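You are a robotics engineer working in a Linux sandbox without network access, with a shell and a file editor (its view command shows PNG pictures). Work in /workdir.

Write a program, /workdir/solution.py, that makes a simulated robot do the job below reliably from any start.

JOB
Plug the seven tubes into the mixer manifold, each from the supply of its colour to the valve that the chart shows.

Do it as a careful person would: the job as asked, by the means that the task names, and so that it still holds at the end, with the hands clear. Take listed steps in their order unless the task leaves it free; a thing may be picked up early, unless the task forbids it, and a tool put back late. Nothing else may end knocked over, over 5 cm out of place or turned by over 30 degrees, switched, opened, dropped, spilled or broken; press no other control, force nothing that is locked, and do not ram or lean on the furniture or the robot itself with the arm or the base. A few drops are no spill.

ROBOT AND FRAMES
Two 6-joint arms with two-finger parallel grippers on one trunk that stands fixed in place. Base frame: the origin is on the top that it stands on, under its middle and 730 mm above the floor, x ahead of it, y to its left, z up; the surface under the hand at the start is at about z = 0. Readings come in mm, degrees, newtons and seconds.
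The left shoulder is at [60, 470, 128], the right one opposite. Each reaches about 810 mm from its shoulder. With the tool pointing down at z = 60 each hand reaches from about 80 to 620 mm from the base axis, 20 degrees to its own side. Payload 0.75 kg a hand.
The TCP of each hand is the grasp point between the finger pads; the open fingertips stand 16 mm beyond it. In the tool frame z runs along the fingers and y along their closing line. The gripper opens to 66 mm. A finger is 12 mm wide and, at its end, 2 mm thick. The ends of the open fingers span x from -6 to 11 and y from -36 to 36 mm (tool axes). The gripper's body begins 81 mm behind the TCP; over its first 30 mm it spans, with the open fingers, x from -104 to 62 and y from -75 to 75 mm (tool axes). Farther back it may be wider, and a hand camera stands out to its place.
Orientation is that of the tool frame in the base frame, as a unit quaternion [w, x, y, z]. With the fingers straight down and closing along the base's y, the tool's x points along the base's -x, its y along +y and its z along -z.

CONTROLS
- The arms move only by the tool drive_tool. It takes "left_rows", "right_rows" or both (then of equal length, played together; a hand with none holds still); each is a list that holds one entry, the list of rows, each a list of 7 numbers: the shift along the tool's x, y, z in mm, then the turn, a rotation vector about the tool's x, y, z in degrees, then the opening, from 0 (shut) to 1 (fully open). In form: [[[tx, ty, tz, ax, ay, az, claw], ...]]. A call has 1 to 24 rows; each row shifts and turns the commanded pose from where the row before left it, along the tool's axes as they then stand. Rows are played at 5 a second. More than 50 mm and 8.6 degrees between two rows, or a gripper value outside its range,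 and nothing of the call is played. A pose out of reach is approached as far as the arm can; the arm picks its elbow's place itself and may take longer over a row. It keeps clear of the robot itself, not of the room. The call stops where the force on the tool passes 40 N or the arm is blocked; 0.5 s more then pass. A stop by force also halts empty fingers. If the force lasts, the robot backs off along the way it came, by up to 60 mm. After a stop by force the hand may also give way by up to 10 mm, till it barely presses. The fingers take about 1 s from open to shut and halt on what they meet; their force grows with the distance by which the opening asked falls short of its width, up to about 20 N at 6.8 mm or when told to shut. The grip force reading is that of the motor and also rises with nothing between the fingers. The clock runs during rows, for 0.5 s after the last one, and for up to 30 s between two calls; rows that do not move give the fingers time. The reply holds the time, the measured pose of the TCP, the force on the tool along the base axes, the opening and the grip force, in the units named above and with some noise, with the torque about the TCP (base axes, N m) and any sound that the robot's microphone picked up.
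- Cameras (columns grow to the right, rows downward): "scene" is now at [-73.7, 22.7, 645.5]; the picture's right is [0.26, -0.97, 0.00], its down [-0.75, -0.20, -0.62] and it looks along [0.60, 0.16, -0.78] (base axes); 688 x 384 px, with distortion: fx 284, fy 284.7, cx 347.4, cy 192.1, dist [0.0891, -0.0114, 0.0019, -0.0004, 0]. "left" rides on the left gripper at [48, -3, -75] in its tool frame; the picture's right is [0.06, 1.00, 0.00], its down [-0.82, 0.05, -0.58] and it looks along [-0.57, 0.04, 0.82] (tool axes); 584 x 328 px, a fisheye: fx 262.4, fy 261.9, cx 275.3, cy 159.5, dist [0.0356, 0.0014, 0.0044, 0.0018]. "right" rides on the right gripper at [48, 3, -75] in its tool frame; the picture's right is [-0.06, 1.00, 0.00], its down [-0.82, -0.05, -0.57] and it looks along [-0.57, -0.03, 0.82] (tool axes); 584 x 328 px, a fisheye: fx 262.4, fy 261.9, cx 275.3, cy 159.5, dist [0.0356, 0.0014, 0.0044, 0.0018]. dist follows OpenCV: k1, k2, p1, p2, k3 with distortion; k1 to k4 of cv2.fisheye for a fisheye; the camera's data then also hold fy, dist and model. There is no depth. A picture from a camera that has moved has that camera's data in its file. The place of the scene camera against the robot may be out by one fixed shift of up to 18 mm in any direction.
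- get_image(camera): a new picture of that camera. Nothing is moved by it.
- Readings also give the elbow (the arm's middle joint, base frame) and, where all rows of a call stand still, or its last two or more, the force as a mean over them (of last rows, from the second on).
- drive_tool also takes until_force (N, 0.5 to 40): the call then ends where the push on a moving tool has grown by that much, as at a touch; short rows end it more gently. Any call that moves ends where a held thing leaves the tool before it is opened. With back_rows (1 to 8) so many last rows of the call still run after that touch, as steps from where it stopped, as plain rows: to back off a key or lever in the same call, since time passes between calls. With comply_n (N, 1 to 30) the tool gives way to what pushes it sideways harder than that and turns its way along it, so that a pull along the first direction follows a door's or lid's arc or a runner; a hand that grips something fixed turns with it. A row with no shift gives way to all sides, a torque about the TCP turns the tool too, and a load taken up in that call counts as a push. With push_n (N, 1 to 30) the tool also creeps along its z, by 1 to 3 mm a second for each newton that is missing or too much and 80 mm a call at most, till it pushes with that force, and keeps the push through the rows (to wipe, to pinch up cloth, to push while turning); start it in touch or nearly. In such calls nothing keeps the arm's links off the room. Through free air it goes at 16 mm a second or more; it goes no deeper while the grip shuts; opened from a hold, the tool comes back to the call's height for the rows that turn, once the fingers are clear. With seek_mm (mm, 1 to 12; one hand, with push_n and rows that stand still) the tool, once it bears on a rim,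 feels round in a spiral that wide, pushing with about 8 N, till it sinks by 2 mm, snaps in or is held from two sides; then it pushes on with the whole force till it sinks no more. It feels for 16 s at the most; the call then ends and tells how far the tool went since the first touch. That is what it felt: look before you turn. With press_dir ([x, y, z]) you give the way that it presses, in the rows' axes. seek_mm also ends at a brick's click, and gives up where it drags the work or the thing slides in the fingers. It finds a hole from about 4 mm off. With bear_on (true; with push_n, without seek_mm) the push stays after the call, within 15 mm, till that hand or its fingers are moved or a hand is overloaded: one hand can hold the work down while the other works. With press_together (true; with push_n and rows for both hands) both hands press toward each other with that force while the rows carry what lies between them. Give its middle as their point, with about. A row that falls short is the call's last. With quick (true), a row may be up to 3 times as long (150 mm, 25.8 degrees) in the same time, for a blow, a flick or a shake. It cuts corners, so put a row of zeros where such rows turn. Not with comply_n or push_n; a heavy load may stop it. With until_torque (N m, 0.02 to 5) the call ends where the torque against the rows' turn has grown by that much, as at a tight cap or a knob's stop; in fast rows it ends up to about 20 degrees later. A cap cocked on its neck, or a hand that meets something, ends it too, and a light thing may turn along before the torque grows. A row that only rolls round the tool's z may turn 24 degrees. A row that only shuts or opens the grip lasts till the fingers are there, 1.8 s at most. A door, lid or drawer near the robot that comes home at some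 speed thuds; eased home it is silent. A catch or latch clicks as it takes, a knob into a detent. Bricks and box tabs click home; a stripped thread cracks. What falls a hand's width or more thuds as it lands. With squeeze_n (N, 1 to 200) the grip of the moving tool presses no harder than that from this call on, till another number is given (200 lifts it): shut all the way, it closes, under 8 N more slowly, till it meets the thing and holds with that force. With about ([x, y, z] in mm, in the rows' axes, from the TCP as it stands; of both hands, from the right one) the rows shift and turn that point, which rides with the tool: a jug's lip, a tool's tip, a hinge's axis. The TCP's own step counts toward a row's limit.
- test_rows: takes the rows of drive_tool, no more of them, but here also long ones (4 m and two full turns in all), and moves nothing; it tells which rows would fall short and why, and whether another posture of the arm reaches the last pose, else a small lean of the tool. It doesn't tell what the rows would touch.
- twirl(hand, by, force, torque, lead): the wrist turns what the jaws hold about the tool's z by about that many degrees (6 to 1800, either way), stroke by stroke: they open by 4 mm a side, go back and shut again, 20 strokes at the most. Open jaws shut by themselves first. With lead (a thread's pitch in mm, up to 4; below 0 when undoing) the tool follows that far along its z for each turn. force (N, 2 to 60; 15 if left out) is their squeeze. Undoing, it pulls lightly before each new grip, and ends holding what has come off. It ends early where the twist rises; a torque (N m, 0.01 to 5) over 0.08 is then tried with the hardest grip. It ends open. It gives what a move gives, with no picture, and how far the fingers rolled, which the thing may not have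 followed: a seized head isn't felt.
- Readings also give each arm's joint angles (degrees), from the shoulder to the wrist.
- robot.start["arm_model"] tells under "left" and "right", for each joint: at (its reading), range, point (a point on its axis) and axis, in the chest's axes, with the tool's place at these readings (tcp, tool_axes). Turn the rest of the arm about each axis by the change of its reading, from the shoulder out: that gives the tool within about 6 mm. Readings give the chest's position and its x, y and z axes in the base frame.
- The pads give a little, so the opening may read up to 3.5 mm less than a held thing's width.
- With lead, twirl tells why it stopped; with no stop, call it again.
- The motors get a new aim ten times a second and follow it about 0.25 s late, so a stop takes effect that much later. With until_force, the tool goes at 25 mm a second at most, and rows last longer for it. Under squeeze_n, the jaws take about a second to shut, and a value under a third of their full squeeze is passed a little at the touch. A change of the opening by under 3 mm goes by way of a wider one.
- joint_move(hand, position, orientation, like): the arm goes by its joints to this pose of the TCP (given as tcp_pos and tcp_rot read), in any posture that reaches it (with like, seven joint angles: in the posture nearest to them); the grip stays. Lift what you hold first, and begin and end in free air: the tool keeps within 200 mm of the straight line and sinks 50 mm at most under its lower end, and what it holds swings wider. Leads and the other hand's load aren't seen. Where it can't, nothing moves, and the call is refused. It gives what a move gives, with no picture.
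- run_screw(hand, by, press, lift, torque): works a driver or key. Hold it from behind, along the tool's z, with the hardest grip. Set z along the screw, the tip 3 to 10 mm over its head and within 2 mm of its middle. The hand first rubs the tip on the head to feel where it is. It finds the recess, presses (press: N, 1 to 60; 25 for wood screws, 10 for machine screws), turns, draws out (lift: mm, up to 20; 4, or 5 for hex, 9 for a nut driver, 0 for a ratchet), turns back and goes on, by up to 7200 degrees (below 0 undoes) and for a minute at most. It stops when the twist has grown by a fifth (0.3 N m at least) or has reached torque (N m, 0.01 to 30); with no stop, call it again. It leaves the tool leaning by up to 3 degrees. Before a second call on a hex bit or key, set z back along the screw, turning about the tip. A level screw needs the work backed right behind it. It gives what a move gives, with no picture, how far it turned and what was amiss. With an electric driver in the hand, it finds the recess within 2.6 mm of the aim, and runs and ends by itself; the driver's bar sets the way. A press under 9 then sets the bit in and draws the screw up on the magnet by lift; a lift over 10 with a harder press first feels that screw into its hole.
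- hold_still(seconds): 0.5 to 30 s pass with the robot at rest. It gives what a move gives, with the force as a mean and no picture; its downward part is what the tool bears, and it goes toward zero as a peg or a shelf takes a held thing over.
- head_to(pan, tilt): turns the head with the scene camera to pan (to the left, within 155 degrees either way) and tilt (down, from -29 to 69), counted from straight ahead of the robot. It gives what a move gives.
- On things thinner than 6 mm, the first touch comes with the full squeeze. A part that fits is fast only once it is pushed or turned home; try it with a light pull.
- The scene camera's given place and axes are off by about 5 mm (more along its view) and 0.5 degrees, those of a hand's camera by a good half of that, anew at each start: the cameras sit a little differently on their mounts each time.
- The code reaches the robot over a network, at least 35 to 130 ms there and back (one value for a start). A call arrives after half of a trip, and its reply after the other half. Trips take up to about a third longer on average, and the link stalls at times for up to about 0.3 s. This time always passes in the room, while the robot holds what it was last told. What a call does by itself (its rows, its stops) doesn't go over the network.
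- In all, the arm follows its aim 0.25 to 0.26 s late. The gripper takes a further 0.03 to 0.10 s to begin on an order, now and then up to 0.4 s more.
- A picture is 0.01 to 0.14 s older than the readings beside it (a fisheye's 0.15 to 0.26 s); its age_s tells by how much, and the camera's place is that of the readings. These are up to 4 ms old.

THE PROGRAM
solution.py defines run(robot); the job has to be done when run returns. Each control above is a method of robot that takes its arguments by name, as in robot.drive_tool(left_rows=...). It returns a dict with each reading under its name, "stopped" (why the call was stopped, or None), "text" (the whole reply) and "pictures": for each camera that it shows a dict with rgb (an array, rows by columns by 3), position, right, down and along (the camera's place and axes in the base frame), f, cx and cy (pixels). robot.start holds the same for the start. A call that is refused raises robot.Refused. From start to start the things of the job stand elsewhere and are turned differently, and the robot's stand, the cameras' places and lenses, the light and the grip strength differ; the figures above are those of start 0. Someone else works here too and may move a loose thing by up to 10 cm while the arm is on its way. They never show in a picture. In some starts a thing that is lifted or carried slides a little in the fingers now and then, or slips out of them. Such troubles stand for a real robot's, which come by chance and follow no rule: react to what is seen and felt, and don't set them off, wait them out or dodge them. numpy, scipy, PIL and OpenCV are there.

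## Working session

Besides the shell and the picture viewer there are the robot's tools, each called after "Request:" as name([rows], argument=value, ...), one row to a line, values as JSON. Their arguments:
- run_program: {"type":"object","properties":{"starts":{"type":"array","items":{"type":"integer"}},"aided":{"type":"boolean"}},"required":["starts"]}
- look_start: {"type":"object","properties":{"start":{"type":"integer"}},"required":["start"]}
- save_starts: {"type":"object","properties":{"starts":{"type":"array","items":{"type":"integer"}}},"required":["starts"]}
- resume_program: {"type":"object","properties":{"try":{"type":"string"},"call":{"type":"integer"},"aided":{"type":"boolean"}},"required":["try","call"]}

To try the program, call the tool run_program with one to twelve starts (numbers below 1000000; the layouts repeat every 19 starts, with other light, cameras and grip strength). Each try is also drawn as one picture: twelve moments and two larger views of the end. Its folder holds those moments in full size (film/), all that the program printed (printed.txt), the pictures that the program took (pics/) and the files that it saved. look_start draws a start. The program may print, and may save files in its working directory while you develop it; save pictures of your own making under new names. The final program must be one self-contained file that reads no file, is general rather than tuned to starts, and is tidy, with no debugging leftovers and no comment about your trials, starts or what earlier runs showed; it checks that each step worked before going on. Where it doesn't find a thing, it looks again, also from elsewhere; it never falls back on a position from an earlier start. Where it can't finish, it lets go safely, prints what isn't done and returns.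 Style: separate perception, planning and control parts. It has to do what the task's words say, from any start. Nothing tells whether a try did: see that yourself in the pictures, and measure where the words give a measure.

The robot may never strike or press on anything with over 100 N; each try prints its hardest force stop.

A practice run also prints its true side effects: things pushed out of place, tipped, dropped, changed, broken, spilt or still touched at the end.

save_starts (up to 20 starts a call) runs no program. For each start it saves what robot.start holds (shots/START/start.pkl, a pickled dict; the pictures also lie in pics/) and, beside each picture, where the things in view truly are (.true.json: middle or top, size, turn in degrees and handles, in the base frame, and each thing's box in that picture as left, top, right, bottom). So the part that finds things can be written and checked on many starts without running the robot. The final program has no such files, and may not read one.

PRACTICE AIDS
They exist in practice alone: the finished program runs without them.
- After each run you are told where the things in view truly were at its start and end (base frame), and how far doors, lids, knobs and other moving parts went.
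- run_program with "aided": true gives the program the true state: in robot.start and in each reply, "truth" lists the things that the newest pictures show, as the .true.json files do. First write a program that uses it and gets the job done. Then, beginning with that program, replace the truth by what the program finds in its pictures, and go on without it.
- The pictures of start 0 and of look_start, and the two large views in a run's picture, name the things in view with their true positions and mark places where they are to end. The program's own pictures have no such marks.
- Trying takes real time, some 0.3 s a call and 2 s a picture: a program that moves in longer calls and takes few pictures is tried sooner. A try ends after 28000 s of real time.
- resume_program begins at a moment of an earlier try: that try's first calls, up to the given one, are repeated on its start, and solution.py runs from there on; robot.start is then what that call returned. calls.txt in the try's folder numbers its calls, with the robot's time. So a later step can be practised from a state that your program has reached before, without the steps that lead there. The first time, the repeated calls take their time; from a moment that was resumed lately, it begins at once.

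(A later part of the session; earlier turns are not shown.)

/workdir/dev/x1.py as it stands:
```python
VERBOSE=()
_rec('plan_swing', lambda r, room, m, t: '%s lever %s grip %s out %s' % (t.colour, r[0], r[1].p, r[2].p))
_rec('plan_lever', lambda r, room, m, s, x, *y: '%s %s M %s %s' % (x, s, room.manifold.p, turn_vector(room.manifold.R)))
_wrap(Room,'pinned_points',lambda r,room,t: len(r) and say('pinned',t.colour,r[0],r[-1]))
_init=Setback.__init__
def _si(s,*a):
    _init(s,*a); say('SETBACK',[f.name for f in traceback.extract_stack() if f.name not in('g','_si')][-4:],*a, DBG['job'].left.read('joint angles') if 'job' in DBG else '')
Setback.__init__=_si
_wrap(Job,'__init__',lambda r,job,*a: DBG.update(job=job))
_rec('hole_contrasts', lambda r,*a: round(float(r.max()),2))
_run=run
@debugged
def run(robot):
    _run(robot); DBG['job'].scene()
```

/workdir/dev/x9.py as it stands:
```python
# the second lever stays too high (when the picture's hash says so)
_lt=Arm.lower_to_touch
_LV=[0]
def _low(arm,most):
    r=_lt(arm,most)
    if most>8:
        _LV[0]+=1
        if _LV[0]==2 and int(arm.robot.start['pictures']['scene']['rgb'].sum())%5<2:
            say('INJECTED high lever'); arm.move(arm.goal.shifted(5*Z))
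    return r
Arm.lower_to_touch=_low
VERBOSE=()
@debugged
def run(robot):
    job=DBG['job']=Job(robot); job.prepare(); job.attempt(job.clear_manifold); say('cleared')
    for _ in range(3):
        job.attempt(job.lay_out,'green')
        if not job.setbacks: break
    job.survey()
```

```bash
cd /workdir; tail -20 runs/061_start7608/printed.txt; cat dev/dbg.py; cat dev/build.sh
```

```text
[20 34] track_manifold (6, '[ 0.5 -0.2  0.5] [ 0.1 -0.  -0.1]')
[20 34] cal [ 0.   0.4 -0.5 -1.9 -2.2  2.7] [ 49.4  -3.2 -74. ] [345.2 194.3  34.5] [0.3 0.4 0.5 0.4 0.3 0.3]
[22 36] track_manifold (7, '[-0.1 -0.4 -0.1] [ 0.1  0.2 -0.1]')
[22 36] cal [ 0.   0.3 -0.5 -1.8 -2.2  2.7] [ 49.4  -3.2 -74.3] [344.9 194.5  35.2] [0.3 0.3 0.5 0.4 0.4 0.2 0.6]
[26 48] track_manifold (8, '[-5.   1.6 -3. ] [ 0.2 -1.  -2.6]')
[28 52] track_manifold (9, '[-3.2 -3.1 -2.4] [-0.5 -0.7 -0.3]')
[30 56] track_manifold (10, '[-3.5 -3.8 -2.1] [ 0.4 -0.1 -1.2]')
[32 60] track_manifold (11, '[-4.6 -3.2  1. ] [ 0.5 -0.7 -1.1]')
[34 62] track_manifold (12, '[-4.8 -2.9  0.5] [ 0.2 -0.8 -1.3]')
[34 62] cal [-0.8 -0.3 -0.4  0.7  0.7 -2.2] [ 50.7   2.7 -76.5] [338.8 191.   35.3] [0.6 1.  0.5 0.6 0.3]
[36 68] track_manifold (13, '[-6.7 -3.7  0. ] [-0.1 -0.6 -1.3]')
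[36 68] cal [-0.8 -0.3 -0.4  0.8  0.6 -2.3] [ 51.    2.6 -76.8] [338.6 190.6  35.3] [0.4 1.1 0.6 0.6 0.3 0.6]
[42 79] pinned green [-75.1 -77.3 -27.8] [ 73.3 -75.4 -25.3]
[42 79] pinned green [-75.1 -77.3 -27.8] [ 73.3 -75.4 -25.3]
[42 79] fit_plug [15, 16] green [219.  113.8  24. ] pin [-9.7 -0.5  2.3] score 0.78 err [ 9.1 -1.3  3.8] tilt 104/105
[42 79] fit_plug [15, 16] green [458.2 112.8  18.1] pin [10.   0.5  0.8] score 0.81 err [ 8.2 -2.1  0.4] tilt 95/102
[42 79] pinned green [-76.  -78.6 -33.7] [ 74.6 -73.5 -33.4]
[42 79] [('attempt', 1906), ('clear_manifold', 1607), ('attempt', 1906), ('shift', 1637), ('unpin', 1669), ('swing_out', 1676), ('after', 1991)] TypeError('<lambda>() takes 4 positional arguments but 5 were given')
[42 79] real 75.14467120170593
                                                                                                                                                                                                                                                                                                                                                                                                                                                                                                                                                                                                                                                                                                                                                                                                                                                                                                                                                                                                                                                                                                                                                                                                                                                                                                                                                                                                                                                                                                                                                                                                                                                                                          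                                                                                                                                                                                                                                                                                                                                                                                                                                                                                                                                                                                                                                                                                                                                                                                                                                                                                                                                                                                                                                                                                                                                                                                                                                                                                                                                                                                                                              


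# ---- development only ----
import pickle, time, traceback, functools
np.set_printoptions(precision=1, suppress=True, linewidth=200)
DBG = dict(views=[], moves=[], calls=[], truth=[], t=0)
def _wrap(owner, name, after):
    f = owner[name] if isinstance(owner, dict) else getattr(owner, name)
    def g(*a, **k):
        r = f(*a, **k); after(r, *a, **k); return r
    if isinstance(owner, dict): owner[name] = g
    else: setattr(owner, name, g)
class Tap:
    def __init__(s, robot): s.r = robot; s.start = robot.start; s.Refused = robot.Refused; s.n = 0
    def __getattr__(s, name):
        def g(**k):
            r = getattr(s.r, name)(**k); s.n += 1; DBG['n'] = s.n
            DBG['truth'] = r.get('truth', []); DBG['t'] = r.get('time', DBG['t'])
            for l in r['text'].split('\n'):
                if l.startswith('heard'): say(l)
            return r
        return g
def say(*a): print('[%d %.0f]' % (DBG.get('n', 0), DBG['t']), *a)
def _view(v, owner):
    v.id = len(DBG['views']); arm = isinstance(owner, Arm)
    DBG['views'].append(dict(png=cv2.imencode('.png', v.rgb)[1], pose=(v.pose.p, v.pose.R), focal=v.focal, centre=v.centre, dist=v.dist, fisheye=v.fisheye,
        tool=(owner.pose.p, owner.pose.R) if arm else None, width=owner.width if arm else None, truth=DBG['truth'], n=DBG['n'], where=[f.name for f in traceback.extract_stack() if f.name not in ('g', '_view')][-3:]))
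def _plain(x):
    if isinstance(x, View): return ('view', x.id, x.pose.p, x.pose.R, bool(x.clear.all()))
    if isinstance(x, Pose): return ('pose', x.p, x.R)
    if isinstance(x, Tube): return ('tube', x.colour, x.points, x.seen)
    if isinstance(x, Room): return ('room', _plain(vars(x)))
    if isinstance(x, (list, tuple)): return [_plain(y) for y in x]
    if isinstance(x, dict): return {k: _plain(y) for k, y in x.items()}
    return None if callable(x) or isinstance(x, Kinematics) else x
def _true(colour, plug):
    P = [t for t in DBG['truth'] if t['name'] == colour + ' plug']
    if not P or plug is None: return ''
    t = min(P, key=lambda t: length(t['centre'] - plug.p))
    return 'err %s tilt %.0f/%s' % (plug(3 * Z) - t['centre'], angle_between(plug.R[:, 2], -Z), t.get('tilt'))
def _rec(name, show=None):
    def after(r, *a, **k):
        DBG['calls'].append((name, DBG['n'], _plain(a), _plain(r)))
        m = show and show(r, *a)
        if m is not None and m is not False: say(name, m)
    if name in globals(): _wrap(globals(), name, after)
def _ids(vs): return [v.id for v in vs]
_wrap(Arm, 'look', _view); _wrap(Job, 'scene', _view)
def _move(r, arm, aims):
    DBG['moves'].append((arm.side, DBG['n'], arm.model.joints(arm.aim), arm.model.joints(arm.reported), arm.model.joints(arm.goal) - arm.offsets, arm.sense.copy(), arm.trim.copy(),
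                         arm.read('contact_force'), arm.read('ft_torque'), arm.width, arm.pose.p - arm.goal.p))
    if VERBOSE and any(f.name in VERBOSE for f in traceback.extract_stack()): say('  ', arm.side[0], arm.goal.p, 'err', arm.pose.p - arm.goal.p, 'F', arm.read('contact_force'), 'w', arm.width, 'o', np.array(arm.reading[('left' if arm.side=='right' else 'right')+'_contact_force']))
_wrap(Arm, 'play', _move)
_rec('refit_plug', lambda r, v, c, g: '%s %s moved %s %s' % (_ids(v), c, r.p - g.p, _true(c, r)))
_rec('fit_plug', lambda r, v, c, *a: not v[0].clear.all() and not any(f.name in ('find_hanging_plug', 'refit_plug') for f in traceback.extract_stack()) and '%s %s %s pin %s score %.2f %s' % (_ids(v), c, r[0].p, r[0].R[:, 2] * 10, r[1], '' if v[0].clear.all() else _true(c, r[0])))
_rec('find_held_plug', lambda r, v, c, g: '%s %s %s slant %.1f score %.2f %s' % (_ids(v), c, r[0].p, angle_between(r[0].R[:, 2], Z), r[1], _true(c, DBG['job'].left.pose * r[0])))
_rec('find_hanging_plug', lambda r, v, c, s, *a: r and 'az %.0f dist %.0f z %.0f off %s %s %s' % (bearing(r.p - s[0]) % 360, length(level(r.p - s[0])), r.p[2], r.p - s[-1], _ids(v), _true(c, r)))
_rec('trace_standing_tube')
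_rec('track_manifold', lambda r, v, g, *a: (v.id, r and '%s %s' % (r.p - g.p, turn_vector(r.R @ g.R.T))))
_rec('trace_tube')
_rec('lies_on', lambda r, a, b, v: (a.colour, b.colour, bool(r)))
_rec('plan_carry', lambda r, room, m, t, p: r and '%s grip %s z %s release %s over %d' % (t.colour, r[0][0].p, r[0][0].R[:, 2] * 10, r[0][3].p, r[1]))
_wrap(globals(), 'calibrate', lambda r, m, mt, s, *a: len(s) > 4 and say('cal', r[0], r[1].p, r[2].p, r[3]))
VERBOSE = False
def debugged(body):
    def run(robot):
        t0 = time.time()
        try:
            body(Tap(robot))
        except Exception as e:
            say([(f.name, f.lineno) for f in traceback.extract_tb(e.__traceback__) if f.name != 'g'][2:], repr(e))
        finally:
            DBG.pop('job', None); pickle.dump(DBG, open('log.pkl', 'wb'))
        say('real', time.time() - t0); print(' ' * 3000)
    return run
#!/bin/bash
# build.sh [extra files...] : src + extras -> solution.py
cd /workdir; cat src/*.py "$@" > solution.py; python3 -m py_compile solution.py && wc -l solution.py
```

```bash
cd /workdir; cat src/60_job.py
```

```text
class Job:
    """The steps of the job; each checks its outcome and raises Setback where it did not work."""

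    def __init__(self, robot):
        self.robot, self.room = robot, Room()
        self.left, self.right = (Arm(robot, side, self.room) for side in ("left", "right"))
        self.left.other, self.right.other = self.right, self.left
        self.scene_fix = Pose(np.zeros(3), np.eye(3))
        self.bounds, self.setbacks = None, 0

    # ---- Getting to know the bench ----

    def park(self, arm):
        """Brings the hand up, out of the scene camera's view of the work."""
        rest = Pose(np.array([280.0, 480, 330] if arm is self.left else [190.0, -330, 300]), upright_axes(180))
        if length(arm.goal.p - rest.p) < 15:
            return
        if self.room.chart is None:
            arm.move(Pose(np.array([arm.goal.p[0], max(arm.goal.p[1], rest.p[1]), rest.p[2]]), arm.goal.R), rest)
        else:
            arm.travel(rest)

    def scene(self):
        view = View(self.robot.get_image(camera="scene")["pictures"]["scene"])
        view.pose = self.scene_fix * view.pose
        return view

    def prepare(self):
        """Finds the manifold, reads the chart and measures the arms."""
        room = self.room
        self.park(self.right)
        self.park(self.left)
        for pan, tilt in ((20, 53), (10, 48), (32, 48), (-10, 53)):
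            self.robot.head_to(pan=pan, tilt=tilt)
            self.robot.hold_still(seconds=0.5)
            view = self.scene()
            manifold, chart = find_manifold(view), read_chart(view)
            if manifold and chart:
                break
        else:
            raise Setback("the manifold and its chart were not found")
        room.supplies, room.valves = name_colours(ring_colours(view, manifold)[SUPPLY]), chart[1]
        room.manifold, room.chart = Pose(level(manifold.p, MANIFOLD_HEIGHT), manifold.R), chart[0]
        self.calibrate_arms()
        R = turn(Z, bearing(room.manifold.R[:, 0]) - bearing(manifold.R[:, 0]))
        self.scene_fix = Pose(room.manifold.p - R @ manifold.p, R)
        view.pose = self.scene_fix * view.pose
        room.chart, room.home = (read_chart(view) or chart)[0], room.manifold.p

    def calibrate_arms(self):
        arms = self.left, self.right
        turns = waist_offsets([arm.model.shoulder for arm in arms], [self.calibrate_left(), self.calibrate_right()])
        for arm, angle in zip(arms, turns):
            arm.correct(arm.offsets + arm.model.sense * angle * np.eye(6)[0])
        self.room.manifold = self.room.manifold.swung(self.left.model.shoulder, turns[0])

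    def calibrate_left(self):
        front, side = (grip_axes(-Z, heading(angle), 42) for angle in (180, 90))
        views = [((-60, 0, 150), upright_axes(180)), ((0, -60, 110), upright_axes(-100)), ((36, 90, 70), side),
                 ((36, -40, 60), side), ((10, 0, 100), upright_axes(20)), ((-36, -90, 60), front),
                 ((-36, 90, 60), front)]
        return self.calibrate(self.left, [Pose(self.room.manifold.p + p, R) for p, R in views], known=False)

    def calibrate_right(self):
        middle = self.room.manifold.p
        views = [((-40, -170, 250), -90), ((-20, -190, 170), -30), ((-110, -170, 160), -135),
                 ((-30, -170, 170), 180), ((-60, -130, 150), 140), ((-30, -190, 130), -90)]
        tools = [view_in_reach(self.right, middle + eye, middle - 60 * Y, heading(top)) for eye, top in views]
        return self.calibrate(self.right, tools, known=True)

    def calibrate(self, arm, tools, known):
        """Finds where the arm truly is from how its camera sees the manifold; returns the manifold's pose."""
        room, mount, first, sightings = self.room, arm.mount, self.room.manifold, []
        if not known:
            first = Pose(first.p, turn(Z, bearing(first.R[:, 0])))
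        for tool in tools:
            if arm.model.margin(tool) < 0:
                continue
            arm.travel(tool)
            view = arm.look()
            seen = track_manifold(view, room.manifold, room.supplies, (), 21 if len(sightings) > 2 else 45)
            if seen:
                sightings.append((arm.model.joints(arm.reported), seen.inverse() * view.pose))
                offsets, arm.mount, manifold, misfits = calibrate(arm.model, mount, sightings, first, known)
                arm.correct(offsets)
                room.manifold = first if known else manifold
        if len(sightings) < 4 or np.median(misfits) > 2:
            arm.mount = mount
            arm.correct(np.zeros(6))
            raise Setback(f"the {arm.side} arm could not be measured against the manifold")
        self.park(arm)
        return manifold

    def sight_manifold(self, view, reach=6):
        room = self.room
        seen = track_manifold(view, room.manifold, room.supplies, room.plugged, reach)
        if seen:
            room.manifold = seen
        elif shifted_manifold(self.scene(), room.manifold):
            raise Setback("the manifold is not where it was")

    def overview(self):
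        """A scene picture; if it shows that the manifold has moved, the left hand looks where to."""
        view = self.scene()
        moved = shifted_manifold(view, self.room.manifold)
        if moved is None:
            return view
        self.relocate(moved)
        return self.scene()

    def relocate(self, guess):
        self.room.move_manifold(guess)
        for view in self.look_at(self.left, guess.p, 240, [0]):
            self.sight_manifold(view, reach=21)
        self.park(self.left)

    def survey(self):
        """Finds the loose tubes in the scene picture."""
        room = self.room
        self.park(self.left)
        self.park(self.right)
        view = self.overview()
        found = [find_tube(view, colour, room.manifold, room.chart, room.whereabouts(colour))
                 for colour in COLOURS if colour not in room.plugged.values()]
        tubes = {tube.colour: tube for tube in found if tube}
        room.courses.update({colour: tube.points for colour, tube in tubes.items()})
        if self.bounds is None:
            points = np.vstack(list(room.courses.values()))[:, :2]
            self.bounds = points.min(0) - 30, points.max(0) + 30
        return tubes

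    def search(self, colour):
        """Looks with the hands for a tube that the scene picture does not show."""
        room = self.room
        for place in room.manifold([(0, 260, 0), (-180, 0, 0), (0, -260, 0)]):
            arm = self.nearer_arm(place)
            views = self.look_at(arm, place, 300, [0, 180], lead=40)
            self.park(arm)
            for view in views:
                if tube := find_tube(view, colour, room.manifold, room.chart, room.whereabouts(colour)):
                    return tube
        raise Setback(f"the {colour} tube was not found")

    def nearer_arm(self, point):
        return min(self.left, self.right, key=lambda arm: length(arm.model.shoulder - point))

    def look_at(self, arm, target, height, tops, lead=0.0):
        """Two views of target side by side; each setback in a row brings another point of view."""
        views, arm.opening = [], 66.0
        aside = 12 * min(self.setbacks, 4) * heading(140 * self.setbacks)
        for tool in plan_views(self.room, arm, target + aside, height, tops, lead):
            arm.travel(tool)
            views.append(arm.look())
        return views

    def look_along(self, arm, frame):
        self.park(arm.other)
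        return self.look_at(arm, frame.p, 260, bearing(frame.R[:, 0]) + np.array([0, 180]), lead=40)

    # ---- Laying a tube out ----

    def clear_manifold(self):
        """Takes away the loose tubes that lie on the manifold or under it."""
        for _ in range(12):
            tubes = self.survey()
            overlaps = {colour: tube.seen[self.room.footprint_distance(tube.points) < 2.5]
                        for colour, tube in tubes.items()}
            in_the_way = [colour for colour in tubes if len(overlaps[colour])]
            if not in_the_way:
                return
            self.attempt(self.shift, max(in_the_way, key=lambda colour: overlaps[colour].sum()), tubes)

    def lay_out(self, colour):
        """Brings the tube to the table in front of the manifold; returns its frame there."""
        for _ in range(6):
            tubes = self.survey()
            if colour not in tubes:
                tubes[colour] = self.search(colour)
            if lies_at(tubes[colour], plan_stage(self.room, colour)):
                return tubes[colour].frame
            if place := self.shift(colour, tubes, aside=False):
                return place
        raise Setback(f"the {colour} tube could not be freed")

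    def shift(self, colour, tubes, aside=True):
        """Lays the tube out, and returns that place, or aside; a tube that is not free is only freed."""
        room, tube = self.room, tubes[colour]
        arm = self.nearer_arm(tube.frame.p)
        views = self.look_along(arm, tube.frame)
        close = [other for other in tubes.values() if length(other.points[:, None] - tube.points).min() < 70]
        traced = {other.colour: trace_tube(views, other.colour, other.frame, room.manifold, room.chart,
                                           room.highest(other.colour)) for other in close}
        tube = traced[colour]
        if tube is None:
            raise Setback(f"the {colour} tube is not where it was")
        room.courses.update({name: other.points for name, other in traced.items() if other})
        on_top = [name for name, other in traced.items() if other and name != colour and lies_on(other, tube, views)]
        if on_top:
            self.shift(on_top[0], {name: tubes[name] for name in tubes if name != colour})
        elif len(room.pinned_points(tube)):
            self.unpin(views, tube)
        elif aside:
            self.carry(arm, tube, plan_aside(room, tube, self.bounds))
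        else:
            return self.carry(arm, tube, plan_stage(room, colour))
        return None

    def carry(self, arm, tube, place):
        """Lifts a loose tube clear of everything and sets it down at place."""
        (grip, up, over, release), overhang = plan_carry(self.room, arm.model, tube, place)
        with self.gripping(arm, TUBE_OPENING + 10) as way:
            self.take_tube(arm, tube, grip, TUBE_OPENING)
            way.extend([grip, up])
            arm.move(up, step=15)
            self.room.carried.add(tube.colour)
            arm.travel(over, drooping_balls(grip, overhang), step=20)
            arm.move(release, step=12)
            if arm.width < 2:
                raise Setback(f"the {tube.colour} tube slipped out of the fingers")
            self.room.courses[tube.colour] = (release * grip.inverse())(tube.points)
        return place

    def unpin(self, views, tube):
        """Frees a tube from under the manifold; pulling it against that weight would kink it."""
        room = self.room
        under = room.pinned_points(tube)
        end, side = np.sign(under[:, :2].mean(0))
        depth = MANIFOLD_HALF[1] - (side * under[:, 1]).min()
        leeway = 45 - length(room.manifold.p - room.home)
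        if depth < min(20, leeway - 13) and np.ptp(under[:, 0]) < 1.5 * MANIFOLD_HALF[0]:
            self.slide_off(-25 * end, side, depth + 13)
        elif side < 0:
            self.swing_out(views, tube)
        else:
            raise Setback(f"the {tube.colour} tube lies too far under the manifold")

    def swing_out(self, views, traced):
        tube = straightened(views, traced)
        under = next(points for points in map(self.room.pinned_points, (tube, traced)) if len(points))
        lever, grip, out = plan_swing(self.room, self.left.model, tube, under[[0, -1]])
        self.park(self.right)
        with self.gripping(self.left, PLUG_OPENING):
            self.take_tube(self.left, tube, grip, PLUG_OPENING)
            with self.levered_up(self.right, -1, *lever):
                self.left.move(out, step=5)

    def slide_off(self, lever, side, distance):
        """Lets one end of the manifold ride on a fingertip, which slides along the table."""
        room, arm = self.room, self.left if side > 0 else self.right
        inward = -side * unit(level(room.manifold.R[:, 1]))
        self.stand_clear()
        with self.levered_up(arm, side, lever):
            start, gone, force = arm.goal, 0.0, 6
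            while gone < distance and force < 30:
                arm.follow([start.shifted((gone + 4) * inward)], force=force * inward + 7 * Z)
                before, gone = gone, (arm.pose(LOWER_TIP) - start(LOWER_TIP)) @ inward
                force += 2 * (gone < before + 2)
            room.move_manifold(room.manifold.shifted(gone * inward))
        self.relocate(shifted_manifold(self.scene(), room.manifold) or room.manifold)

    @contextlib.contextmanager
    def levered_up(self, arm, side, x, yaw=0):
        """Raises one end of the manifold by twisting a fingertip that stands on the table under it."""
        lever = plan_lever(self.room, arm.model, side, x, yaw)
        inward, twist = unit(level(lever.R[:, 2])), Pose(np.zeros(3), np.eye(3)).swung(LOWER_TIP - 5 * X, 40)
        way_in = 14 * inward / np.cos(np.radians(yaw))
        ready = lever.shifted(4 * Z - way_in)
        arm.opening = 66.0
        arm.travel(ready.backed(40))
        arm.approach(ready, step=5)
        try:
            if not arm.lower_to_touch(16):
                raise Setback("the fingertip did not find the table")
            for part in np.diff([0, *np.linspace(0.5, 1, 8)]):
                arm.move(arm.goal.shifted(part * way_in), step=2, force=4 * inward)
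                if arm.read("contact_force") @ inward < -10:
                    break
            arm.move(arm.goal * twist, step=4, force=4 * inward)
            yield
            arm.move(arm.goal * twist.inverse(), step=4)
        finally:
            arm.move(arm.goal.shifted(-40 * inward), arm.goal.shifted(40 * Z - 50 * inward), step=4)
        self.park(arm)

    def take_tube(self, arm, tube, grip, opening):
        arm.opening = opening
        arm.travel(grip.backed(50))
        if not still_there(arm.look(), tube, grip(FINGERTIP)):
            raise Setback(f"the {tube.colour} tube has moved")
        arm.approach(grip.backed(18), step=12)
        arm.approach(grip.shifted(1.5 * Z), step=5)
        arm.lower_to_touch(4)
        if not 2 < arm.grip(1.0) < opening - 11:
            raise Setback(f"the fingers missed the {tube.colour} tube")
        self.room.courses.pop(tube.colour, None)

    @contextlib.contextmanager
    def gripping(self, arm, opening):
        """Ends with the hand open and drawn back; after a setback its load first goes back its way."""
        way = []
        try:
            yield way
        except Setback:
            if way and arm.width > 2:
                reached = np.argmin([length(pose.p - arm.goal.p) for pose in way])
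                with contextlib.suppress(Setback):
                    arm.move(*(pose.shifted(8 * Z) for pose in way[reached::-1]), step=15)
            raise
        finally:
            arm.grip(opening)
            arm.move(arm.goal.backed(50), step=12)

    # ---- Plugging ----

    def plug_supply(self, colour):
        """Lays the tube out and puts its first plug into the supply of its colour."""
        arm, room = self.left, self.room
        place = self.lay_out(colour)
        views = self.look_along(arm, place)
        tube = trace_tube(views, colour, place, room.manifold, room.chart)
        if tube is None or length(tube.frame.p - place.p) > 40:
            raise Setback(f"the {colour} tube is not where it was laid")
        room.courses[colour] = tube.points
        plug = self.hover(colour, views, find_lying_plug(views, tube), Z, TABLE_GRIP)
        socket = room.socket_of(colour, SUPPLY)
        with self.gripping(arm, PLUG_OPENING) as way:
            held = self.take_plug(colour, plug, TABLE_GRIP)
            seat = room.seat(socket)
            side, path = plan_way(room, arm.model, colour, seat, held, range(45, 95, 5),
                                  partial(plan_raise, arm.model, held, arm.goal * held, seat))
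            way.extend([arm.goal, *path])
            arm.follow(way)
            self.insert(colour, held, socket, side)
        room.courses[colour] = bent_tube(seat, Pose(level(seat.p, 45) - 165 * X, plug_axes(-X - Z)))

    def plug_valve(self, colour):
        """Puts the free plug of a tube that stands in its supply into its valve."""
        arm, room = self.left, self.room
        supply, socket = room.seat(room.socket_of(colour, SUPPLY)), room.socket_of(colour, VALVE)
        views, plug = self.find_free_plug(colour, supply)
        side = plan_hanging_grip(room, arm.model, colour, plug, supply)
        if side is None:
            raise Setback(f"the free {colour} plug is out of reach")
        plug = self.hover(colour, views, plug, side, AIR_GRIP)
        with self.gripping(arm, PLUG_OPENING) as way:
            held = self.take_plug(colour, plug, AIR_GRIP)
            seat = room.seat(socket)
            side, path = plan_way(room, arm.model, colour, seat, held, valve_sides(arm.model, arm.goal),
                                  partial(plan_arch, arm.model, held, arm.goal * held, supply, seat))
            way.extend([arm.goal, *path])
            arm.follow(way)
            self.insert(colour, held, socket, side)
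        room.courses[colour] = bent_tube(supply, seat)

    def find_free_plug(self, colour, supply):
        """Follows a tube from its supply as seen from afar; returns close views of its plug, and its pose."""
        arm, room = self.left, self.room
        tops = np.array([-40, 0, 40])
        views = [self.overview(), *self.look_at(arm, level(supply.p - 80 * X, 70), 260, tops)]
        course = trace_standing_tube(views, colour, supply, room.solid_distance)
        if course is None:
            raise Setback(f"the {colour} tube was not seen at its supply")
        room.courses[colour] = course
        views = self.look_at(arm, course[-1], 190, bearing(supply.p - course[-1]) + tops)
        plug = find_hanging_plug(views, colour, course, room.solid_distance)
        if plug is None:
            raise Setback(f"the free {colour} plug was not found")
        room.courses[colour] = bent_tube(supply, plug)
        return views, plug

    def hover(self, colour, views, plug, side, grip):
        """Goes near a plug and returns its pose as seen from there, with x toward the hand."""
        arm = self.left
        tool = grip_in_reach(arm.model, Pose(plug.p, plug_axes(plug.R[:, 2], side)), grip)
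        arm.opening = PLUG_OPENING + 10
        arm.travel(tool.backed(70))
        arm.move(tool.backed(40), rest=1)
        view = arm.look()
        plug = refit_plug(views + [view], colour, plug)
        if plug_scores([view], colour, plug.p[None], plug.R[None], gap=1.0)[0] < 0.35:
            raise Setback(f"the {colour} plug has moved")
        return Pose(plug.p, plug_axes(plug.R[:, 2], side))

    def take_plug(self, colour, plug, grip):
        """Returns the plug's pose in the tool frame."""
        arm, tool = self.left, grip_in_reach(self.left.model, plug, grip)
        arm.opening = PLUG_OPENING
        arm.approach(tool.backed(10), step=8)
        arm.approach(tool, step=4)
        if not 11 < arm.grip(0.0) < 17:
            raise Setback(f"the fingers missed the {colour} plug")
        held = arm.pose.inverse() * plug
        return self.see_held(colour, Pose(held.p * [1, 0, 1], plug_axes(held.R[:, 2] * [1, 0, 1], -X)), arm.look())

    def see_held(self, colour, guess, view):
        if self.left.width < 11:
            raise Setback(f"the {colour} plug slipped out of the fingers")
        held, _ = find_held_plug([view.riding(self.left.mount)], colour, guess)
        if abs(held.p[0]) > 5:
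            raise Setback(f"the {colour} plug sits badly in the fingers")
        return held

    def insert(self, colour, held, socket, side):
        """Aims the held plug at the socket by eye, feels that it enters, and presses it home."""
        arm, room = self.left, self.room

        def tool_at(height, aside=0.0):
            seat = room.seat(socket)
            pin = seat.R[:, 2]
            middle = seat.p - (height + PIN_TIP - BODY_HALF) * pin + aside * heading(side)
            return Pose(middle, plug_axes(pin, heading(side))) * held.inverse()

        def tip_height():
            return room.manifold.local((arm.pose * held)(PIN_TIP * Z))[2]

        def look():
            view = arm.look()
            self.sight_manifold(view)
            return self.see_held(colour, held, view)

        def enter(aside):
            """Lowers the pin into the hole; returns how hard other tubes hold the hand up."""
            tip = held(PIN_TIP * Z)
            for height in (10, 6, 4, 3, 2.5):
                arm.approach(tool_at(height, aside), 3.1, tip)
                if height < 5 and length(level(arm.error(tip))) < 0.6:
                    break
            drag = np.clip(arm.read("contact_force")[2] - 4, 0, 6)
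            arm.approach(tool_at(-5, aside), 2.5, tip)
            return drag

        def clicks_in(aside, drag):
            for force in (2, 4, 6, 9, 12, 14, 16, 18, 20, 22):
                if arm.read("contact_force")[2] > (8.5 + drag if tip_height() > -5.5 else 27):
                    return False
                if "snap" in arm.follow([tool_at(max(tip_height() - 3, -15), aside)], force=-(force + drag) * Z):
                    return True
            return False

        arm.move(arm.goal)
        held = look()
        for aside in (0, 0, 2, -2, 0):
            arm.approach(tool_at(16), step=8)
            held = look()
            if clicks_in(aside, enter(aside)):
                room.plugged[socket] = colour
                arm.move(arm.pose)
                return
            arm.move(tool_at(25), step=5)
        raise Setback(f"the {colour} plug did not click in")

    # ---- The whole job ----

    def connect(self, colour):
        for _ in range(9):
            if self.room.socket_of(colour, VALVE) not in self.room.plugged:
                self.attempt(self.plug_next_end, colour)

    def plug_next_end(self, colour):
        if self.setbacks and self.room.plugged:
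            self.inspect()
        if self.room.socket_of(colour, SUPPLY) in self.room.plugged:
            self.plug_valve(colour)
        else:
            self.plug_supply(colour)

    def attempt(self, step, *arguments):
        """Runs a step; a refused call or a picture that gives nothing to reckon with is a setback too."""
        try:
            step(*arguments)
            self.setbacks = 0
        except (Setback, self.robot.Refused, ValueError, LookupError, cv2.error) as setback:
            self.setbacks += 1
            print(f"Setback: {setback}.")
            self.stand_clear()

    def stand_clear(self):
        for arm in sorted((self.left, self.right), key=lambda arm: abs(arm.goal.p[1] - 100)):
            with contextlib.suppress(Setback, self.robot.Refused):
                self.park(arm)

    def inspect(self):
        """Counts as open again each socket whose hole can be seen."""
        room = self.room
        views = [self.overview(), *self.look_at(self.left, room.manifold(-70 * X), 250, [0])]
        contrasts = np.max([hole_contrasts(view, room.manifold) for view in views], axis=0)
        room.plugged = {socket: colour for socket, colour in room.plugged.items() if contrasts[socket] < 0.5}

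    def open_ends(self):
        room = self.room
        return [f"{colour} {name}" for colour in COLOURS for row, name in ((SUPPLY, "supply"), (VALVE, "valve"))
                if not room.plugged or room.socket_of(colour, row) not in room.plugged]

    def work(self):
        """One round through the job; a later round does what is still open."""
        if self.room.home is None:
            self.prepare()
        self.attempt(self.clear_manifold)
        for colour in self.room.supplies[::-1]:
            self.connect(colour)
        self.attempt(self.inspect)


def run(robot):
    job = Job(robot)
    for _ in range(3):
        if job.open_ends():
            job.attempt(job.work)
    job.stand_clear()
    open_ends = job.open_ends()
    print(f"Not done: {', '.join(open_ends)}." if open_ends else "All seven tubes are plugged in as the chart shows.")
```

```bash
cd /workdir; cat src/33_grips.py src/50_arm.py
```

```text
# ---- Views, grips and places ----

def view_pose(mount, eye, target, top):
    """The tool pose from which its camera at eye sees target between the fingertips."""
    along = unit(target - eye)
    right = unit(np.cross(along, top))
    axes = np.column_stack([right, np.cross(along, right), along]) @ turn(X, -10)
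    return Pose(eye, axes) * mount.inverse()


def view_in_reach(arm, eye, target, top):
    """The tool pose for a view, with the eye brought as far toward the shoulder as the arm needs."""
    inward = unit(level(arm.model.shoulder - eye))
    tools = [view_pose(arm.mount, eye + closer * inward, target, top) for closer in range(0, 141, 20)]
    return max(tools, key=lambda tool: min(arm.model.margin(tool), 12))


def plan_views(room, arm, target, height, tops, lead=0.0):
    """Two tool poses side by side above target, the pictures' top toward one of the bearings."""
    inward = unit(level(arm.model.shoulder - target))
    now = arm.model.joints(arm.goal)
    pairs, scores = [], []
    for top, back, closer, aside, rise in product(heading(np.array(tops)), (-20, 40), (-70, 0, 60, 120), (-50, 0, 50),
                                                  (height, 0.8 * height)):
        eye = target + rise * Z + (back + lead) * top + closer * inward
        tools = [view_pose(arm.mount, eye + (aside + side) * np.cross(Z, top), target + lead * top, top)
                 for side in (-45, 45)]
        pairs.append(tools)
        scores.append(3 * min(*map(arm.model.margin, tools), 10) - 0.02 * np.abs(arm.model.joints(tools[0]) - now).max()
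                      - 0.04 * abs(closer) - 0.12 * abs(aside) + 0.08 * rise)
    clear = np.min(room.clearances(sum(pairs, []), hand_balls(66)), axis=0).reshape(-1, 2).min(1)
    return pairs[np.argmax(scores + np.minimum(clear, 25))]


def plug_grip(slant, depth):
    """The tool in a plug's frame: it comes from +x, and its tips reach depth mm past the axis."""
    R = grip_axes(Z, X, slant)
    return Pose(-depth * X - R @ FINGER_OUTLINE[0], R)


TABLE_GRIP, AIR_GRIP = plug_grip(42, BODY_RADIUS + 2), plug_grip(48, BODY_RADIUS + 2)


def grip_in_reach(model, plug, grip):
    """The tool's pose at a plug; where the wrist is at its end, the closing fingers turn the plug a little."""
    tools = [(plug * grip).swung(plug.p, angle) for angle in (0, -5, 5, -10, 10, -15, 15, -20, 20)]
    return max(tools, key=lambda tool: min(model.margin(tool), 2))


def straight_course(place):
    return place(np.outer(np.linspace(-0.5, 0.5, 25), (PLUG_SPACING + 2 * PIN_TIP) * X) + BODY_RADIUS * Z)


def plan_stage(room, colour):
    """Where to lay a tube in front of the manifold so that the plug at its +x end can be taken."""
    places = [Pose(np.array([x, room.manifold.p[1] + y, 0.0]), turn(Z, angle))
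              for x, y, angle in product(range(70, 260, 10), range(-100, 1, 20), (65, 75, 85))]
    courses = np.array([straight_course(place) for place in places])
    tools = [place * Pose(PLUG_SPACING / 2 * X + BODY_RADIUS * Z, plug_axes(X)) * TABLE_GRIP for place in places]
    solid, loose = room.clearances(tools, hand_balls(PLUG_OPENING), [colour])
    scores = (np.minimum(solid, 14) + np.minimum(loose, 14)
              + 0.7 * np.minimum(room.solid_distance(courses).min(1), 55)
              + 0.3 * np.minimum(room.tube_distance(courses, [colour]).min(1), 25)
              - [0.02 * length(place.p[:2] - (190, 130)) + 0.05 * abs(bearing(place.R[:, 0]) - 80) for place in places])
    return places[scores.argmax()]


def lies_at(tube, place):
    frame = tube.frame
    return length(frame.p - place.p) < 35 and abs(frame.R[:, 0] @ place.R[:, 1]) < 0.2


def plan_aside(room, tube, bounds):
    """A free place beside the manifold, within the bounds in which the tubes lay at first."""
    places = [Pose(np.array([x, y, 0.0]), turn(Z, angle))
              for x, y, angle in product(range(150, 560, 30), range(-200, 590, 10), range(-30, 31, 10))]
    courses = np.array([straight_course(place) for place in places])
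    gaps = np.array([room.solid_distance(courses), room.tube_distance(courses, [tube.colour])]).min(-1)
    hand_gaps = room.solid_distance(courses[:, 12] + 120 * Z)
    scores = ((3 * np.minimum(gaps, 16) + 0.3 * np.minimum(gaps, 40)).sum(0) + 4 * np.minimum(hand_gaps, 75)
              - 0.4 * np.maximum(box_distance(courses[..., :2], *bounds), 0).max(1)
              - 0.04 * length(courses[:, 12] - tube.frame.p))
    return places[scores.argmax()]


def leant_into_reach(model, tool):
    """The tool, leant about its fingertips toward or from the shoulder till it is in reach; else None."""
    tips = tool(FINGERTIP)
    for lean in (0, 10, -10, 20, -20, 30, -30):
        R = turn(np.cross(tips - model.shoulder, Z), lean) @ tool.R
        leant = Pose(tips - R @ FINGERTIP, R)
        if model.margin(leant) > 8 and angle_between(R[:, 2], -Z) < 50:
            return leant
    return None


def tube_grips(room, tube, indices, opening):
    """Tool poses that take a lying tube at one of these points, the best first, each with its index."""
    grips, costs = [], []
    for i in indices:
        along = level(tube.direction(i))
        tips = level(tube.points[i], tube.points[i, 2] - 7 if tube.points[i, 2] > 9 else 0.0)
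        for flip, lean, tilt in product((0, 180), (-30, -15, 0, 15, 30), (-14, 0, 14)):
            R = turn(along, tilt) @ upright_axes(bearing(along) + flip, lean)
            grips.append((Pose(tips - R @ FINGERTIP + np.abs(R[2]) @ [5, opening / 3, 0] * Z, R), i))
            costs.append(0.25 * abs(i - np.mean(indices)) + 0.15 * abs(lean) + 0.4 * abs(tilt)
                         + 20 * (tube.seen[i] < 0.3))
    balls = np.vstack([hand_balls(opening), np.append(FINGERTIP - 4 * Z, 6)])
    solid, loose = room.clearances([grip for grip, _ in grips], balls, [tube.colour])
    scores = 2 * np.minimum(solid, 10) + 0.2 * np.minimum(solid, 25) + 2 * np.minimum(loose, 6) - costs
    return [grips[k] for k in np.argsort(-scores)[:200] if solid[k] > -2]


def can_approach(model, grip):
    return min(model.margin(grip.backed(distance)) for distance in (0, 50)) > 4


def plan_carry(room, model, tube, place):
    """Tool poses that take a tube, lift it, bring it over place and set it down, and its overhang."""
    about = wrap(bearing(place.p - room.manifold.p) - bearing(tube.frame.p - room.manifold.p))
    carries = [Pose(place.p, place.R @ turn(Z, flip)) * tube.frame.inverse() for flip in (0, 180)]
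    carry = min(carries, key=lambda c: abs(wrap(bearing(c.R[:, 0]) - about)))
    for grip, i in tube_grips(room, tube, range(12, len(tube.points) - 11, 3), TUBE_OPENING):
        overhang = 2 * max(i, len(tube.points) - i)
        lift = (overhang + 10) * Z
        down = carry * grip
        down = down.shifted((6 - down(FINGERTIP)[2]) * Z)
        stops = [grip] + [leant_into_reach(model, pose) for pose in (grip.shifted(lift), down.shifted(lift), down)]
        if (all(stops) and can_approach(model, grip)
                and room.clearances(stops[1:], hand_balls(TUBE_OPENING + 10))[0].min() > 5
                and np.abs(np.diff([model.joints(stop) for stop in stops], axis=0)).max() < 200):
            return stops, overhang
    raise Setback(f"the {tube.colour} tube is out of reach")


def plan_lever(room, model, side, x, yaw=0):
    """The open hand with its lower fingertip under the manifold's left (side 1) or right end."""
    R = room.manifold.R @ turn(Z, 90 + 90 * side + yaw) @ turn(X, -32) @ np.column_stack([-X, Z, Y])
    lever = Pose(level(room.manifold([x, side * (MANIFOLD_HALF[1] - 6), 0])) - R @ LOWER_TIP, R)
    if not can_approach(model, lever):
        raise Setback("the manifold cannot be levered up")
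    return lever


def plan_swing(room, model, tube, exits):
    """For a tube deep under the manifold's right end: the lever's x and yaw, a grip on a plug, and its goal.

    That plug swings round the other one, so that the tube stays straight. The lever is turned
    away from the tube, which could catch in its finger. Of a tube that lies right across, only
    the front half is swung out: the lever bars the rest. exits are where it leaves the manifold.
    """
    if np.ptp(exits[:, 0]) > 1.5 * MANIFOLD_HALF[0] and exits[:, 1].min() > 3 - MANIFOLD_HALF[1]:
        end, lever, past = exits[:, 0].argmin(), (MANIFOLD_HALF[0] - 12, 15), (30, -MANIFOLD_HALF[1], 0)
    else:
        end = exits[:, 1].argmax()
        lever, past = np.sign(exits[end, 0]) * np.array([-50, -45]), (exits[end, 0], -MANIFOLD_HALF[1] - 28, 0)
    plug, pivot = tube.points[[-end, end - 1]]
    ahead = unit(level(room.manifold(past) - pivot))
    too_far = max(3 - room.solid_distance(pivot + (length(plug - pivot) + PIN_TIP) * ahead), 0)
    for grip, _ in tube_grips(room, tube, np.flatnonzero(length(tube.points - plug) < 10), PLUG_OPENING):
        out = grip.swung(pivot, bearing(ahead) - bearing(plug - pivot))
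        out = leant_into_reach(model, out.shifted((6 - out(FINGERTIP)[2]) * Z - too_far * ahead))
        if (out and can_approach(model, grip) and room.clearances([out], hand_balls(PLUG_OPENING))[0].min() > 0
                and np.abs(model.joints(out) - model.joints(grip)).max() < 120):
            return lever, grip, out
    raise Setback(f"the {tube.colour} tube cannot be drawn from under the manifold")


def lies_on(upper, lower, views):
    """Whether the first tube crosses on top of the second."""
    a, b = tube_balls(upper.points), tube_balls(lower.points)
    overlap = a[:, None, 3] + b[:, 3] - 2 - length(a[:, None, :2] - b[:, :2])
    i, j = np.nonzero(overlap > max(0, overlap.max() - 2))
    if not len(i):
        return False
    seen = [np.append(tube.seen, np.repeat(tube.seen[[0, -1]], 4)) for tube in (upper, lower)]
    breaks = np.mean([colour_break(view, lower, upper) - colour_break(view, upper, lower) for view in views])
    return 4 * breaks + np.mean(np.clip(a[i, 2] - b[j, 2], -6, 6) / 12 + seen[0][i] - seen[1][j]) > 0


def valve_sides(model, grip):
    """The hand's bearings from a valve that the wrist can turn to from this grip without wringing the tube."""
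    return (180, 170, 190, 200, 210, 220) if model.joints(grip)[5] < 0 else (100, 90, 110, 80, 120, 130, 140)


def plan_hanging_grip(room, model, colour, plug, supply):
    """The side from which the hand can best take a hanging plug; None if there is none."""
    pin, options = plug.R[:, 2], []
    for roll in range(-90, 91, 15):
        side = turn(pin, roll) @ (unit(level(plug.p - supply.p)) + Z)
        grip = Pose(plug.p, plug_axes(pin, side)) * AIR_GRIP
        tools = [grip.backed(back) for back in (0, 30, 70)]
        solid, loose = np.min(room.clearances(tools, hand_balls(PLUG_OPENING), [colour]), axis=1)
        margin = min(map(model.margin, tools))
        last = valve_sides(model, grip)[0]
        twist = angle_between(turn_onto(pin, -Z) @ plug_axes(pin, side)[:, 0], heading(last))
        if solid > -3 and loose > -14 and margin > 2:
            room_left = min(solid, 10) + 3 * min(solid, 1) + 2 * min(loose, 8) + min(margin, 10)
            options.append((room_left - 0.06 * twist - 0.08 * abs(roll) - 0.1 * (180 - last), side))
    return max(options, key=lambda option: option[0])[1] if options else None


def leaning(side, toward=0.0, degrees=0.0):
    """Axes of a plug with the hand at one bearing and the tube leaning toward another."""
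    return turn(heading(toward + 90), degrees) @ plug_axes(-Z, heading(side))


def plan_way(room, model, colour, seat, held, sides, path_to):
    """The hand's bearing from a socket, the first of sides with room enough and a path, and that path."""
    def score(side):
        tool = Pose(seat.p, leaning(side)) * held.inverse()
        tools = [tool, tool.shifted(40 * Z), tool.backed(40)]
        balls = hand_balls(PLUG_OPENING)
        solid = room.clearances(tools, balls[balls[:, 3] > 15])[0].min()
        loose = room.clearances(tools, balls, [colour])[1].min()
        return 2 * min(solid, 10) + 0.5 * min(loose, 0) + 3 * min(*map(model.margin, tools), 8)

    for side in sorted(sides, key=lambda side: 0.1 * abs(side - sides[0]) - score(side)):
        if path := path_to(side):
            return side, path
    raise Setback(f"the arm cannot bring the {colour} plug to its socket")


def first_in_reach(model, held, plans, adjust=lambda tool: tool):
    """The tool's path for the first list of plug poses that the arm can follow; None if there is none."""
    best, chosen = 0.0, None
    for stops in plans:
        tools = [stop * held.inverse() for stop in stops]
        if np.abs(np.diff([model.joints(tool) for tool in tools], axis=0)).max() > 170:
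            continue
        path = [adjust(tool) for tool in path_through(model, tools, step=14)]
        margin = min(*map(model.margin, path[2:]), 4)
        if margin > best:
            best, chosen = margin, path
        if best == 4:
            break
    return chosen


def plan_raise(model, held, start, seat, side):
    """From the table to above a supply, so that the tube comes to bend toward the robot."""
    return first_in_reach(model, held, (
        [start, Pose(start.p + [15, -40, 110], turn(Z, yaw) @ start.R),
         Pose(np.array([max(start.p[0] + 60, 260), y, 200]), leaning(62, toward, 55)),
         Pose(np.array([seat.p[0] - 40, min(seat.p[1], y + 100), 230]), leaning(side + 10, 175, 35)),
         Pose(level(seat.p, 160), leaning(side, 170, 20)), Pose(seat.p + 55 * Z, leaning(side, 170, 8))]
        for yaw, toward, y in product((-10, -25, 0), (205, 220, 235), (120, 60))))


def plan_arch(model, held, start, supply, seat, side):
    """Bends a tube from its supply over the other tubes to above its valve.

    The plug goes round the supply and never across it, which would kink the tube.
    """
    out, toward = bearing(np.array([start.p, seat.p]) - supply.p) % 360

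    def stop(way, distance, height, lean, twist):
        return Pose(level(supply.p, height) + distance * heading(way),
                    leaning(side + twist + 0.3 * (way - side), way + 180, lean))

    def stops(swing, lean, twist):
        arc = np.linspace((out + swing, lean), (toward, lean - 10), 2 + int(abs(out + swing - toward) / 60))
        return [start, stop(out + swing, 160, max(120, start.p[2] + 25), 55, twist),
                *(stop(way, 125, 175, tilt, twist) for way, tilt in arc),
                stop(toward, length(seat.p - supply.p) + 15, 135, 20, twist / 2), Pose(seat.p + 55 * Z, leaning(side))]

    def slackened(tool):
        """The tool, brought so near the supply that the tube does not draw tight."""
        bend = (SLEEVE_END - 30) * Z
        span = supply(bend) - (tool * held)(bend)
        return tool.shifted(max(length(span) - 0.6 * PLUG_SPACING, 0) * unit(span))

    plans = starmap(stops, product((0, 20, 40, -30), (70, 55), (0, 25, -25)))
    return first_in_reach(model, held, plans, slackened)


# ======================================================================================
# Control
# ======================================================================================

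class Arm:
    """Drives one arm to true poses, making up for its joints' offsets, sag and friction."""

    # Degrees by which a joint's command must lead: for weight, for friction, and for each N m.
    SAG = np.array([0.0, -0.5, 0.0, 0.3, 0.0, -0.1])
    PLAY = np.array([0.08, 0.7, 0.45, 0.2, 0.3, 0.15])
    GIVE = np.array([0.55, 0.2, 0.26, 0.7, 0.7, 0.0])

    def __init__(self, robot, side, room):
        self.robot, self.side, self.room, self.other = robot, side, room, None
        self.model = Kinematics(robot.start, side)
        self.reading = robot.start
        self.offsets, self.sense, self.trim = np.zeros(6), np.zeros(6), np.zeros(3)
        self.aim = self.goal = self.reported
        self.opening = min(self.width, 66.0)
        self.mount = self.reported.inverse() * View(self.picture()).pose

    def read(self, name):
        return np.array(self.reading[f"{self.side}_{name}"], float)

    @property
    def reported(self):
        return Pose(self.read("tcp_pos"), Rotation.from_quat(np.roll(self.read("tcp_rot"), -1)).as_matrix())

    @property
    def pose(self):
        return self.model.pose(self.model.joints(self.reported) + self.offsets)

    @property
    def width(self):
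        return float(self.read("width"))

    def correct(self, offsets):
        self.goal = self.model.pose(self.model.joints(self.goal) + offsets - self.offsets)
        self.offsets = offsets

    def picture(self):
        return self.robot.get_image(camera=self.side)["pictures"][self.side]

    def look(self):
        view = View(self.picture())
        view.pose = self.pose * self.mount
        view.hide_fingers(self.pose, self.width)
        return view

    def play(self, aims):
        """Commands these poses, one a row; returns what was heard meanwhile."""
        steps = [self.aim]
        for aim in aims:
            last = steps[-1]
            swing = turn_vector(last.R.T @ aim.R)
            count = int(max(length(aim.p - last.p) / 48, length(swing) / 8.4)) + 1
            steps += [Pose(last.p + t * (aim.p - last.p), last.R @ turn_by(t * swing))
                      for t in np.arange(1, count + 1) / count]
        heard = []
        for first in range(0, len(steps) - 1, 24):
            part = steps[first:first + 25]
            rows = [[*a.local(b.p).round(6).tolist(), *turn_vector(a.R.T @ b.R).round(6).tolist(), self.opening / 66.0]
                    for a, b in zip(part, part[1:])]
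            self.reading = self.robot.drive_tool(**{f"{self.side}_rows": [rows]})
            self.aim = part[-1]
            heard += re.findall(r"heard: (.*)", self.reading["text"])
            if self.reading["stopped"] or "out of reach" in self.reading["text"]:
                stopped = self.reading["stopped"]
                for arm in (self.other, self) if stopped else (self,):
                    arm.restart(self.reading)
                raise Setback(f"the {self.side} arm fell short: {stopped or 'out of reach'}")
        return " ".join(heard)

    def restart(self, reading):
        """Lets commands count from where the tool has got to; after a stop, both arms need that."""
        self.reading = reading
        self.aim, self.goal, self.trim = self.reported, self.pose, np.zeros(3)
        place, axes, joints = (self.read(name).tolist() for name in ("tcp_pos", "tcp_rot", "joint angles"))
        with contextlib.suppress(self.robot.Refused):
            self.reading = self.robot.joint_move(hand=self.side, position=place, orientation=axes, like=joints)

    def follow(self, path, rest=0, force=None):
        """Goes through these true poses, exerting force if given, and stays for rest rows."""
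        aims, before = [], self.model.joints(self.goal.shifted(self.trim))
        for pose in path:
            q = self.model.joints(pose.shifted(self.trim))
            self.sense = np.clip(self.sense + (q - before) / 0.05, -1, 1)
            command = q - self.offsets + self.SAG + self.PLAY * self.sense
            if force is not None:
                command += self.GIVE * self.model.torques(q, force)
            aims.append(self.model.pose(np.clip(command, *(self.model.limits + [1, -1]).T)))
            before = q
        self.goal = path[-1]
        return self.play(aims + aims[-1:] * rest)

    def move(self, *stops, step=30.0, rest=0, force=None):
        return self.follow(path_through(self.model, [self.goal, *stops], step), rest, force)

    def travel(self, goal, load=(), step=30.0):
        """Goes to goal by a free way; load is the balls of what the hand carries."""
        self.trim = np.zeros(3)
        balls = np.vstack([hand_balls(max(self.width, self.opening)), *load])
        self.follow(plan_route(self.room, self.model, self.goal, goal, balls, step), rest=1)
        if length(self.error()) > 25:
            self.restart(self.reading)
            raise Setback(f"the {self.side} hand is not where it was sent")

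    def error(self, point=(0, 0, 0)):
        return self.pose(point) - self.goal(point)

    def approach(self, goal, step, point=(0, 0, 0)):
        """Moves on from free air, making up for how far this point of the tool is off now."""
        error = 0.8 * self.error(point)
        self.trim, self.goal = self.trim - error, self.goal.shifted(error)
        return self.move(goal, step=step)

    def lower_to_touch(self, most):
        """Returns whether the hand met something within most mm."""
        for _ in range(2 * most):
            if self.read("contact_force")[2] < 5:
                self.move(self.goal.shifted(-0.5 * Z))
        return self.read("contact_force")[2] >= 5

    def grip(self, opening):
        self.opening = opening
        self.play([self.aim] * 2)
        return self.width
```

```bash
cd /workdir; sed -i 's/lambda r, room, m, t: /lambda r, room, m, t, *a: /' dev/x1.py; head -3 dev/x1.py; bash dev/build.sh dev/dbg.py dev/x1.py dev/x9.py; sed -i 's/for _ in range(12):/for _ in range(6):/' solution.py; grep -n "range(6)" solution.py
```

```text
VERBOSE=()
_rec('plan_swing', lambda r, room, m, t, *a: '%s lever %s grip %s out %s' % (t.colour, r[0], r[1].p, r[2].p))
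_rec('plan_lever', lambda r, room, m, s, x, *y: '%s %s M %s %s' % (x, s, room.manifold.p, turn_vector(room.manifold.R)))
2055 solution.py
1600:        for _ in range(6):
1611:        for _ in range(6):
```

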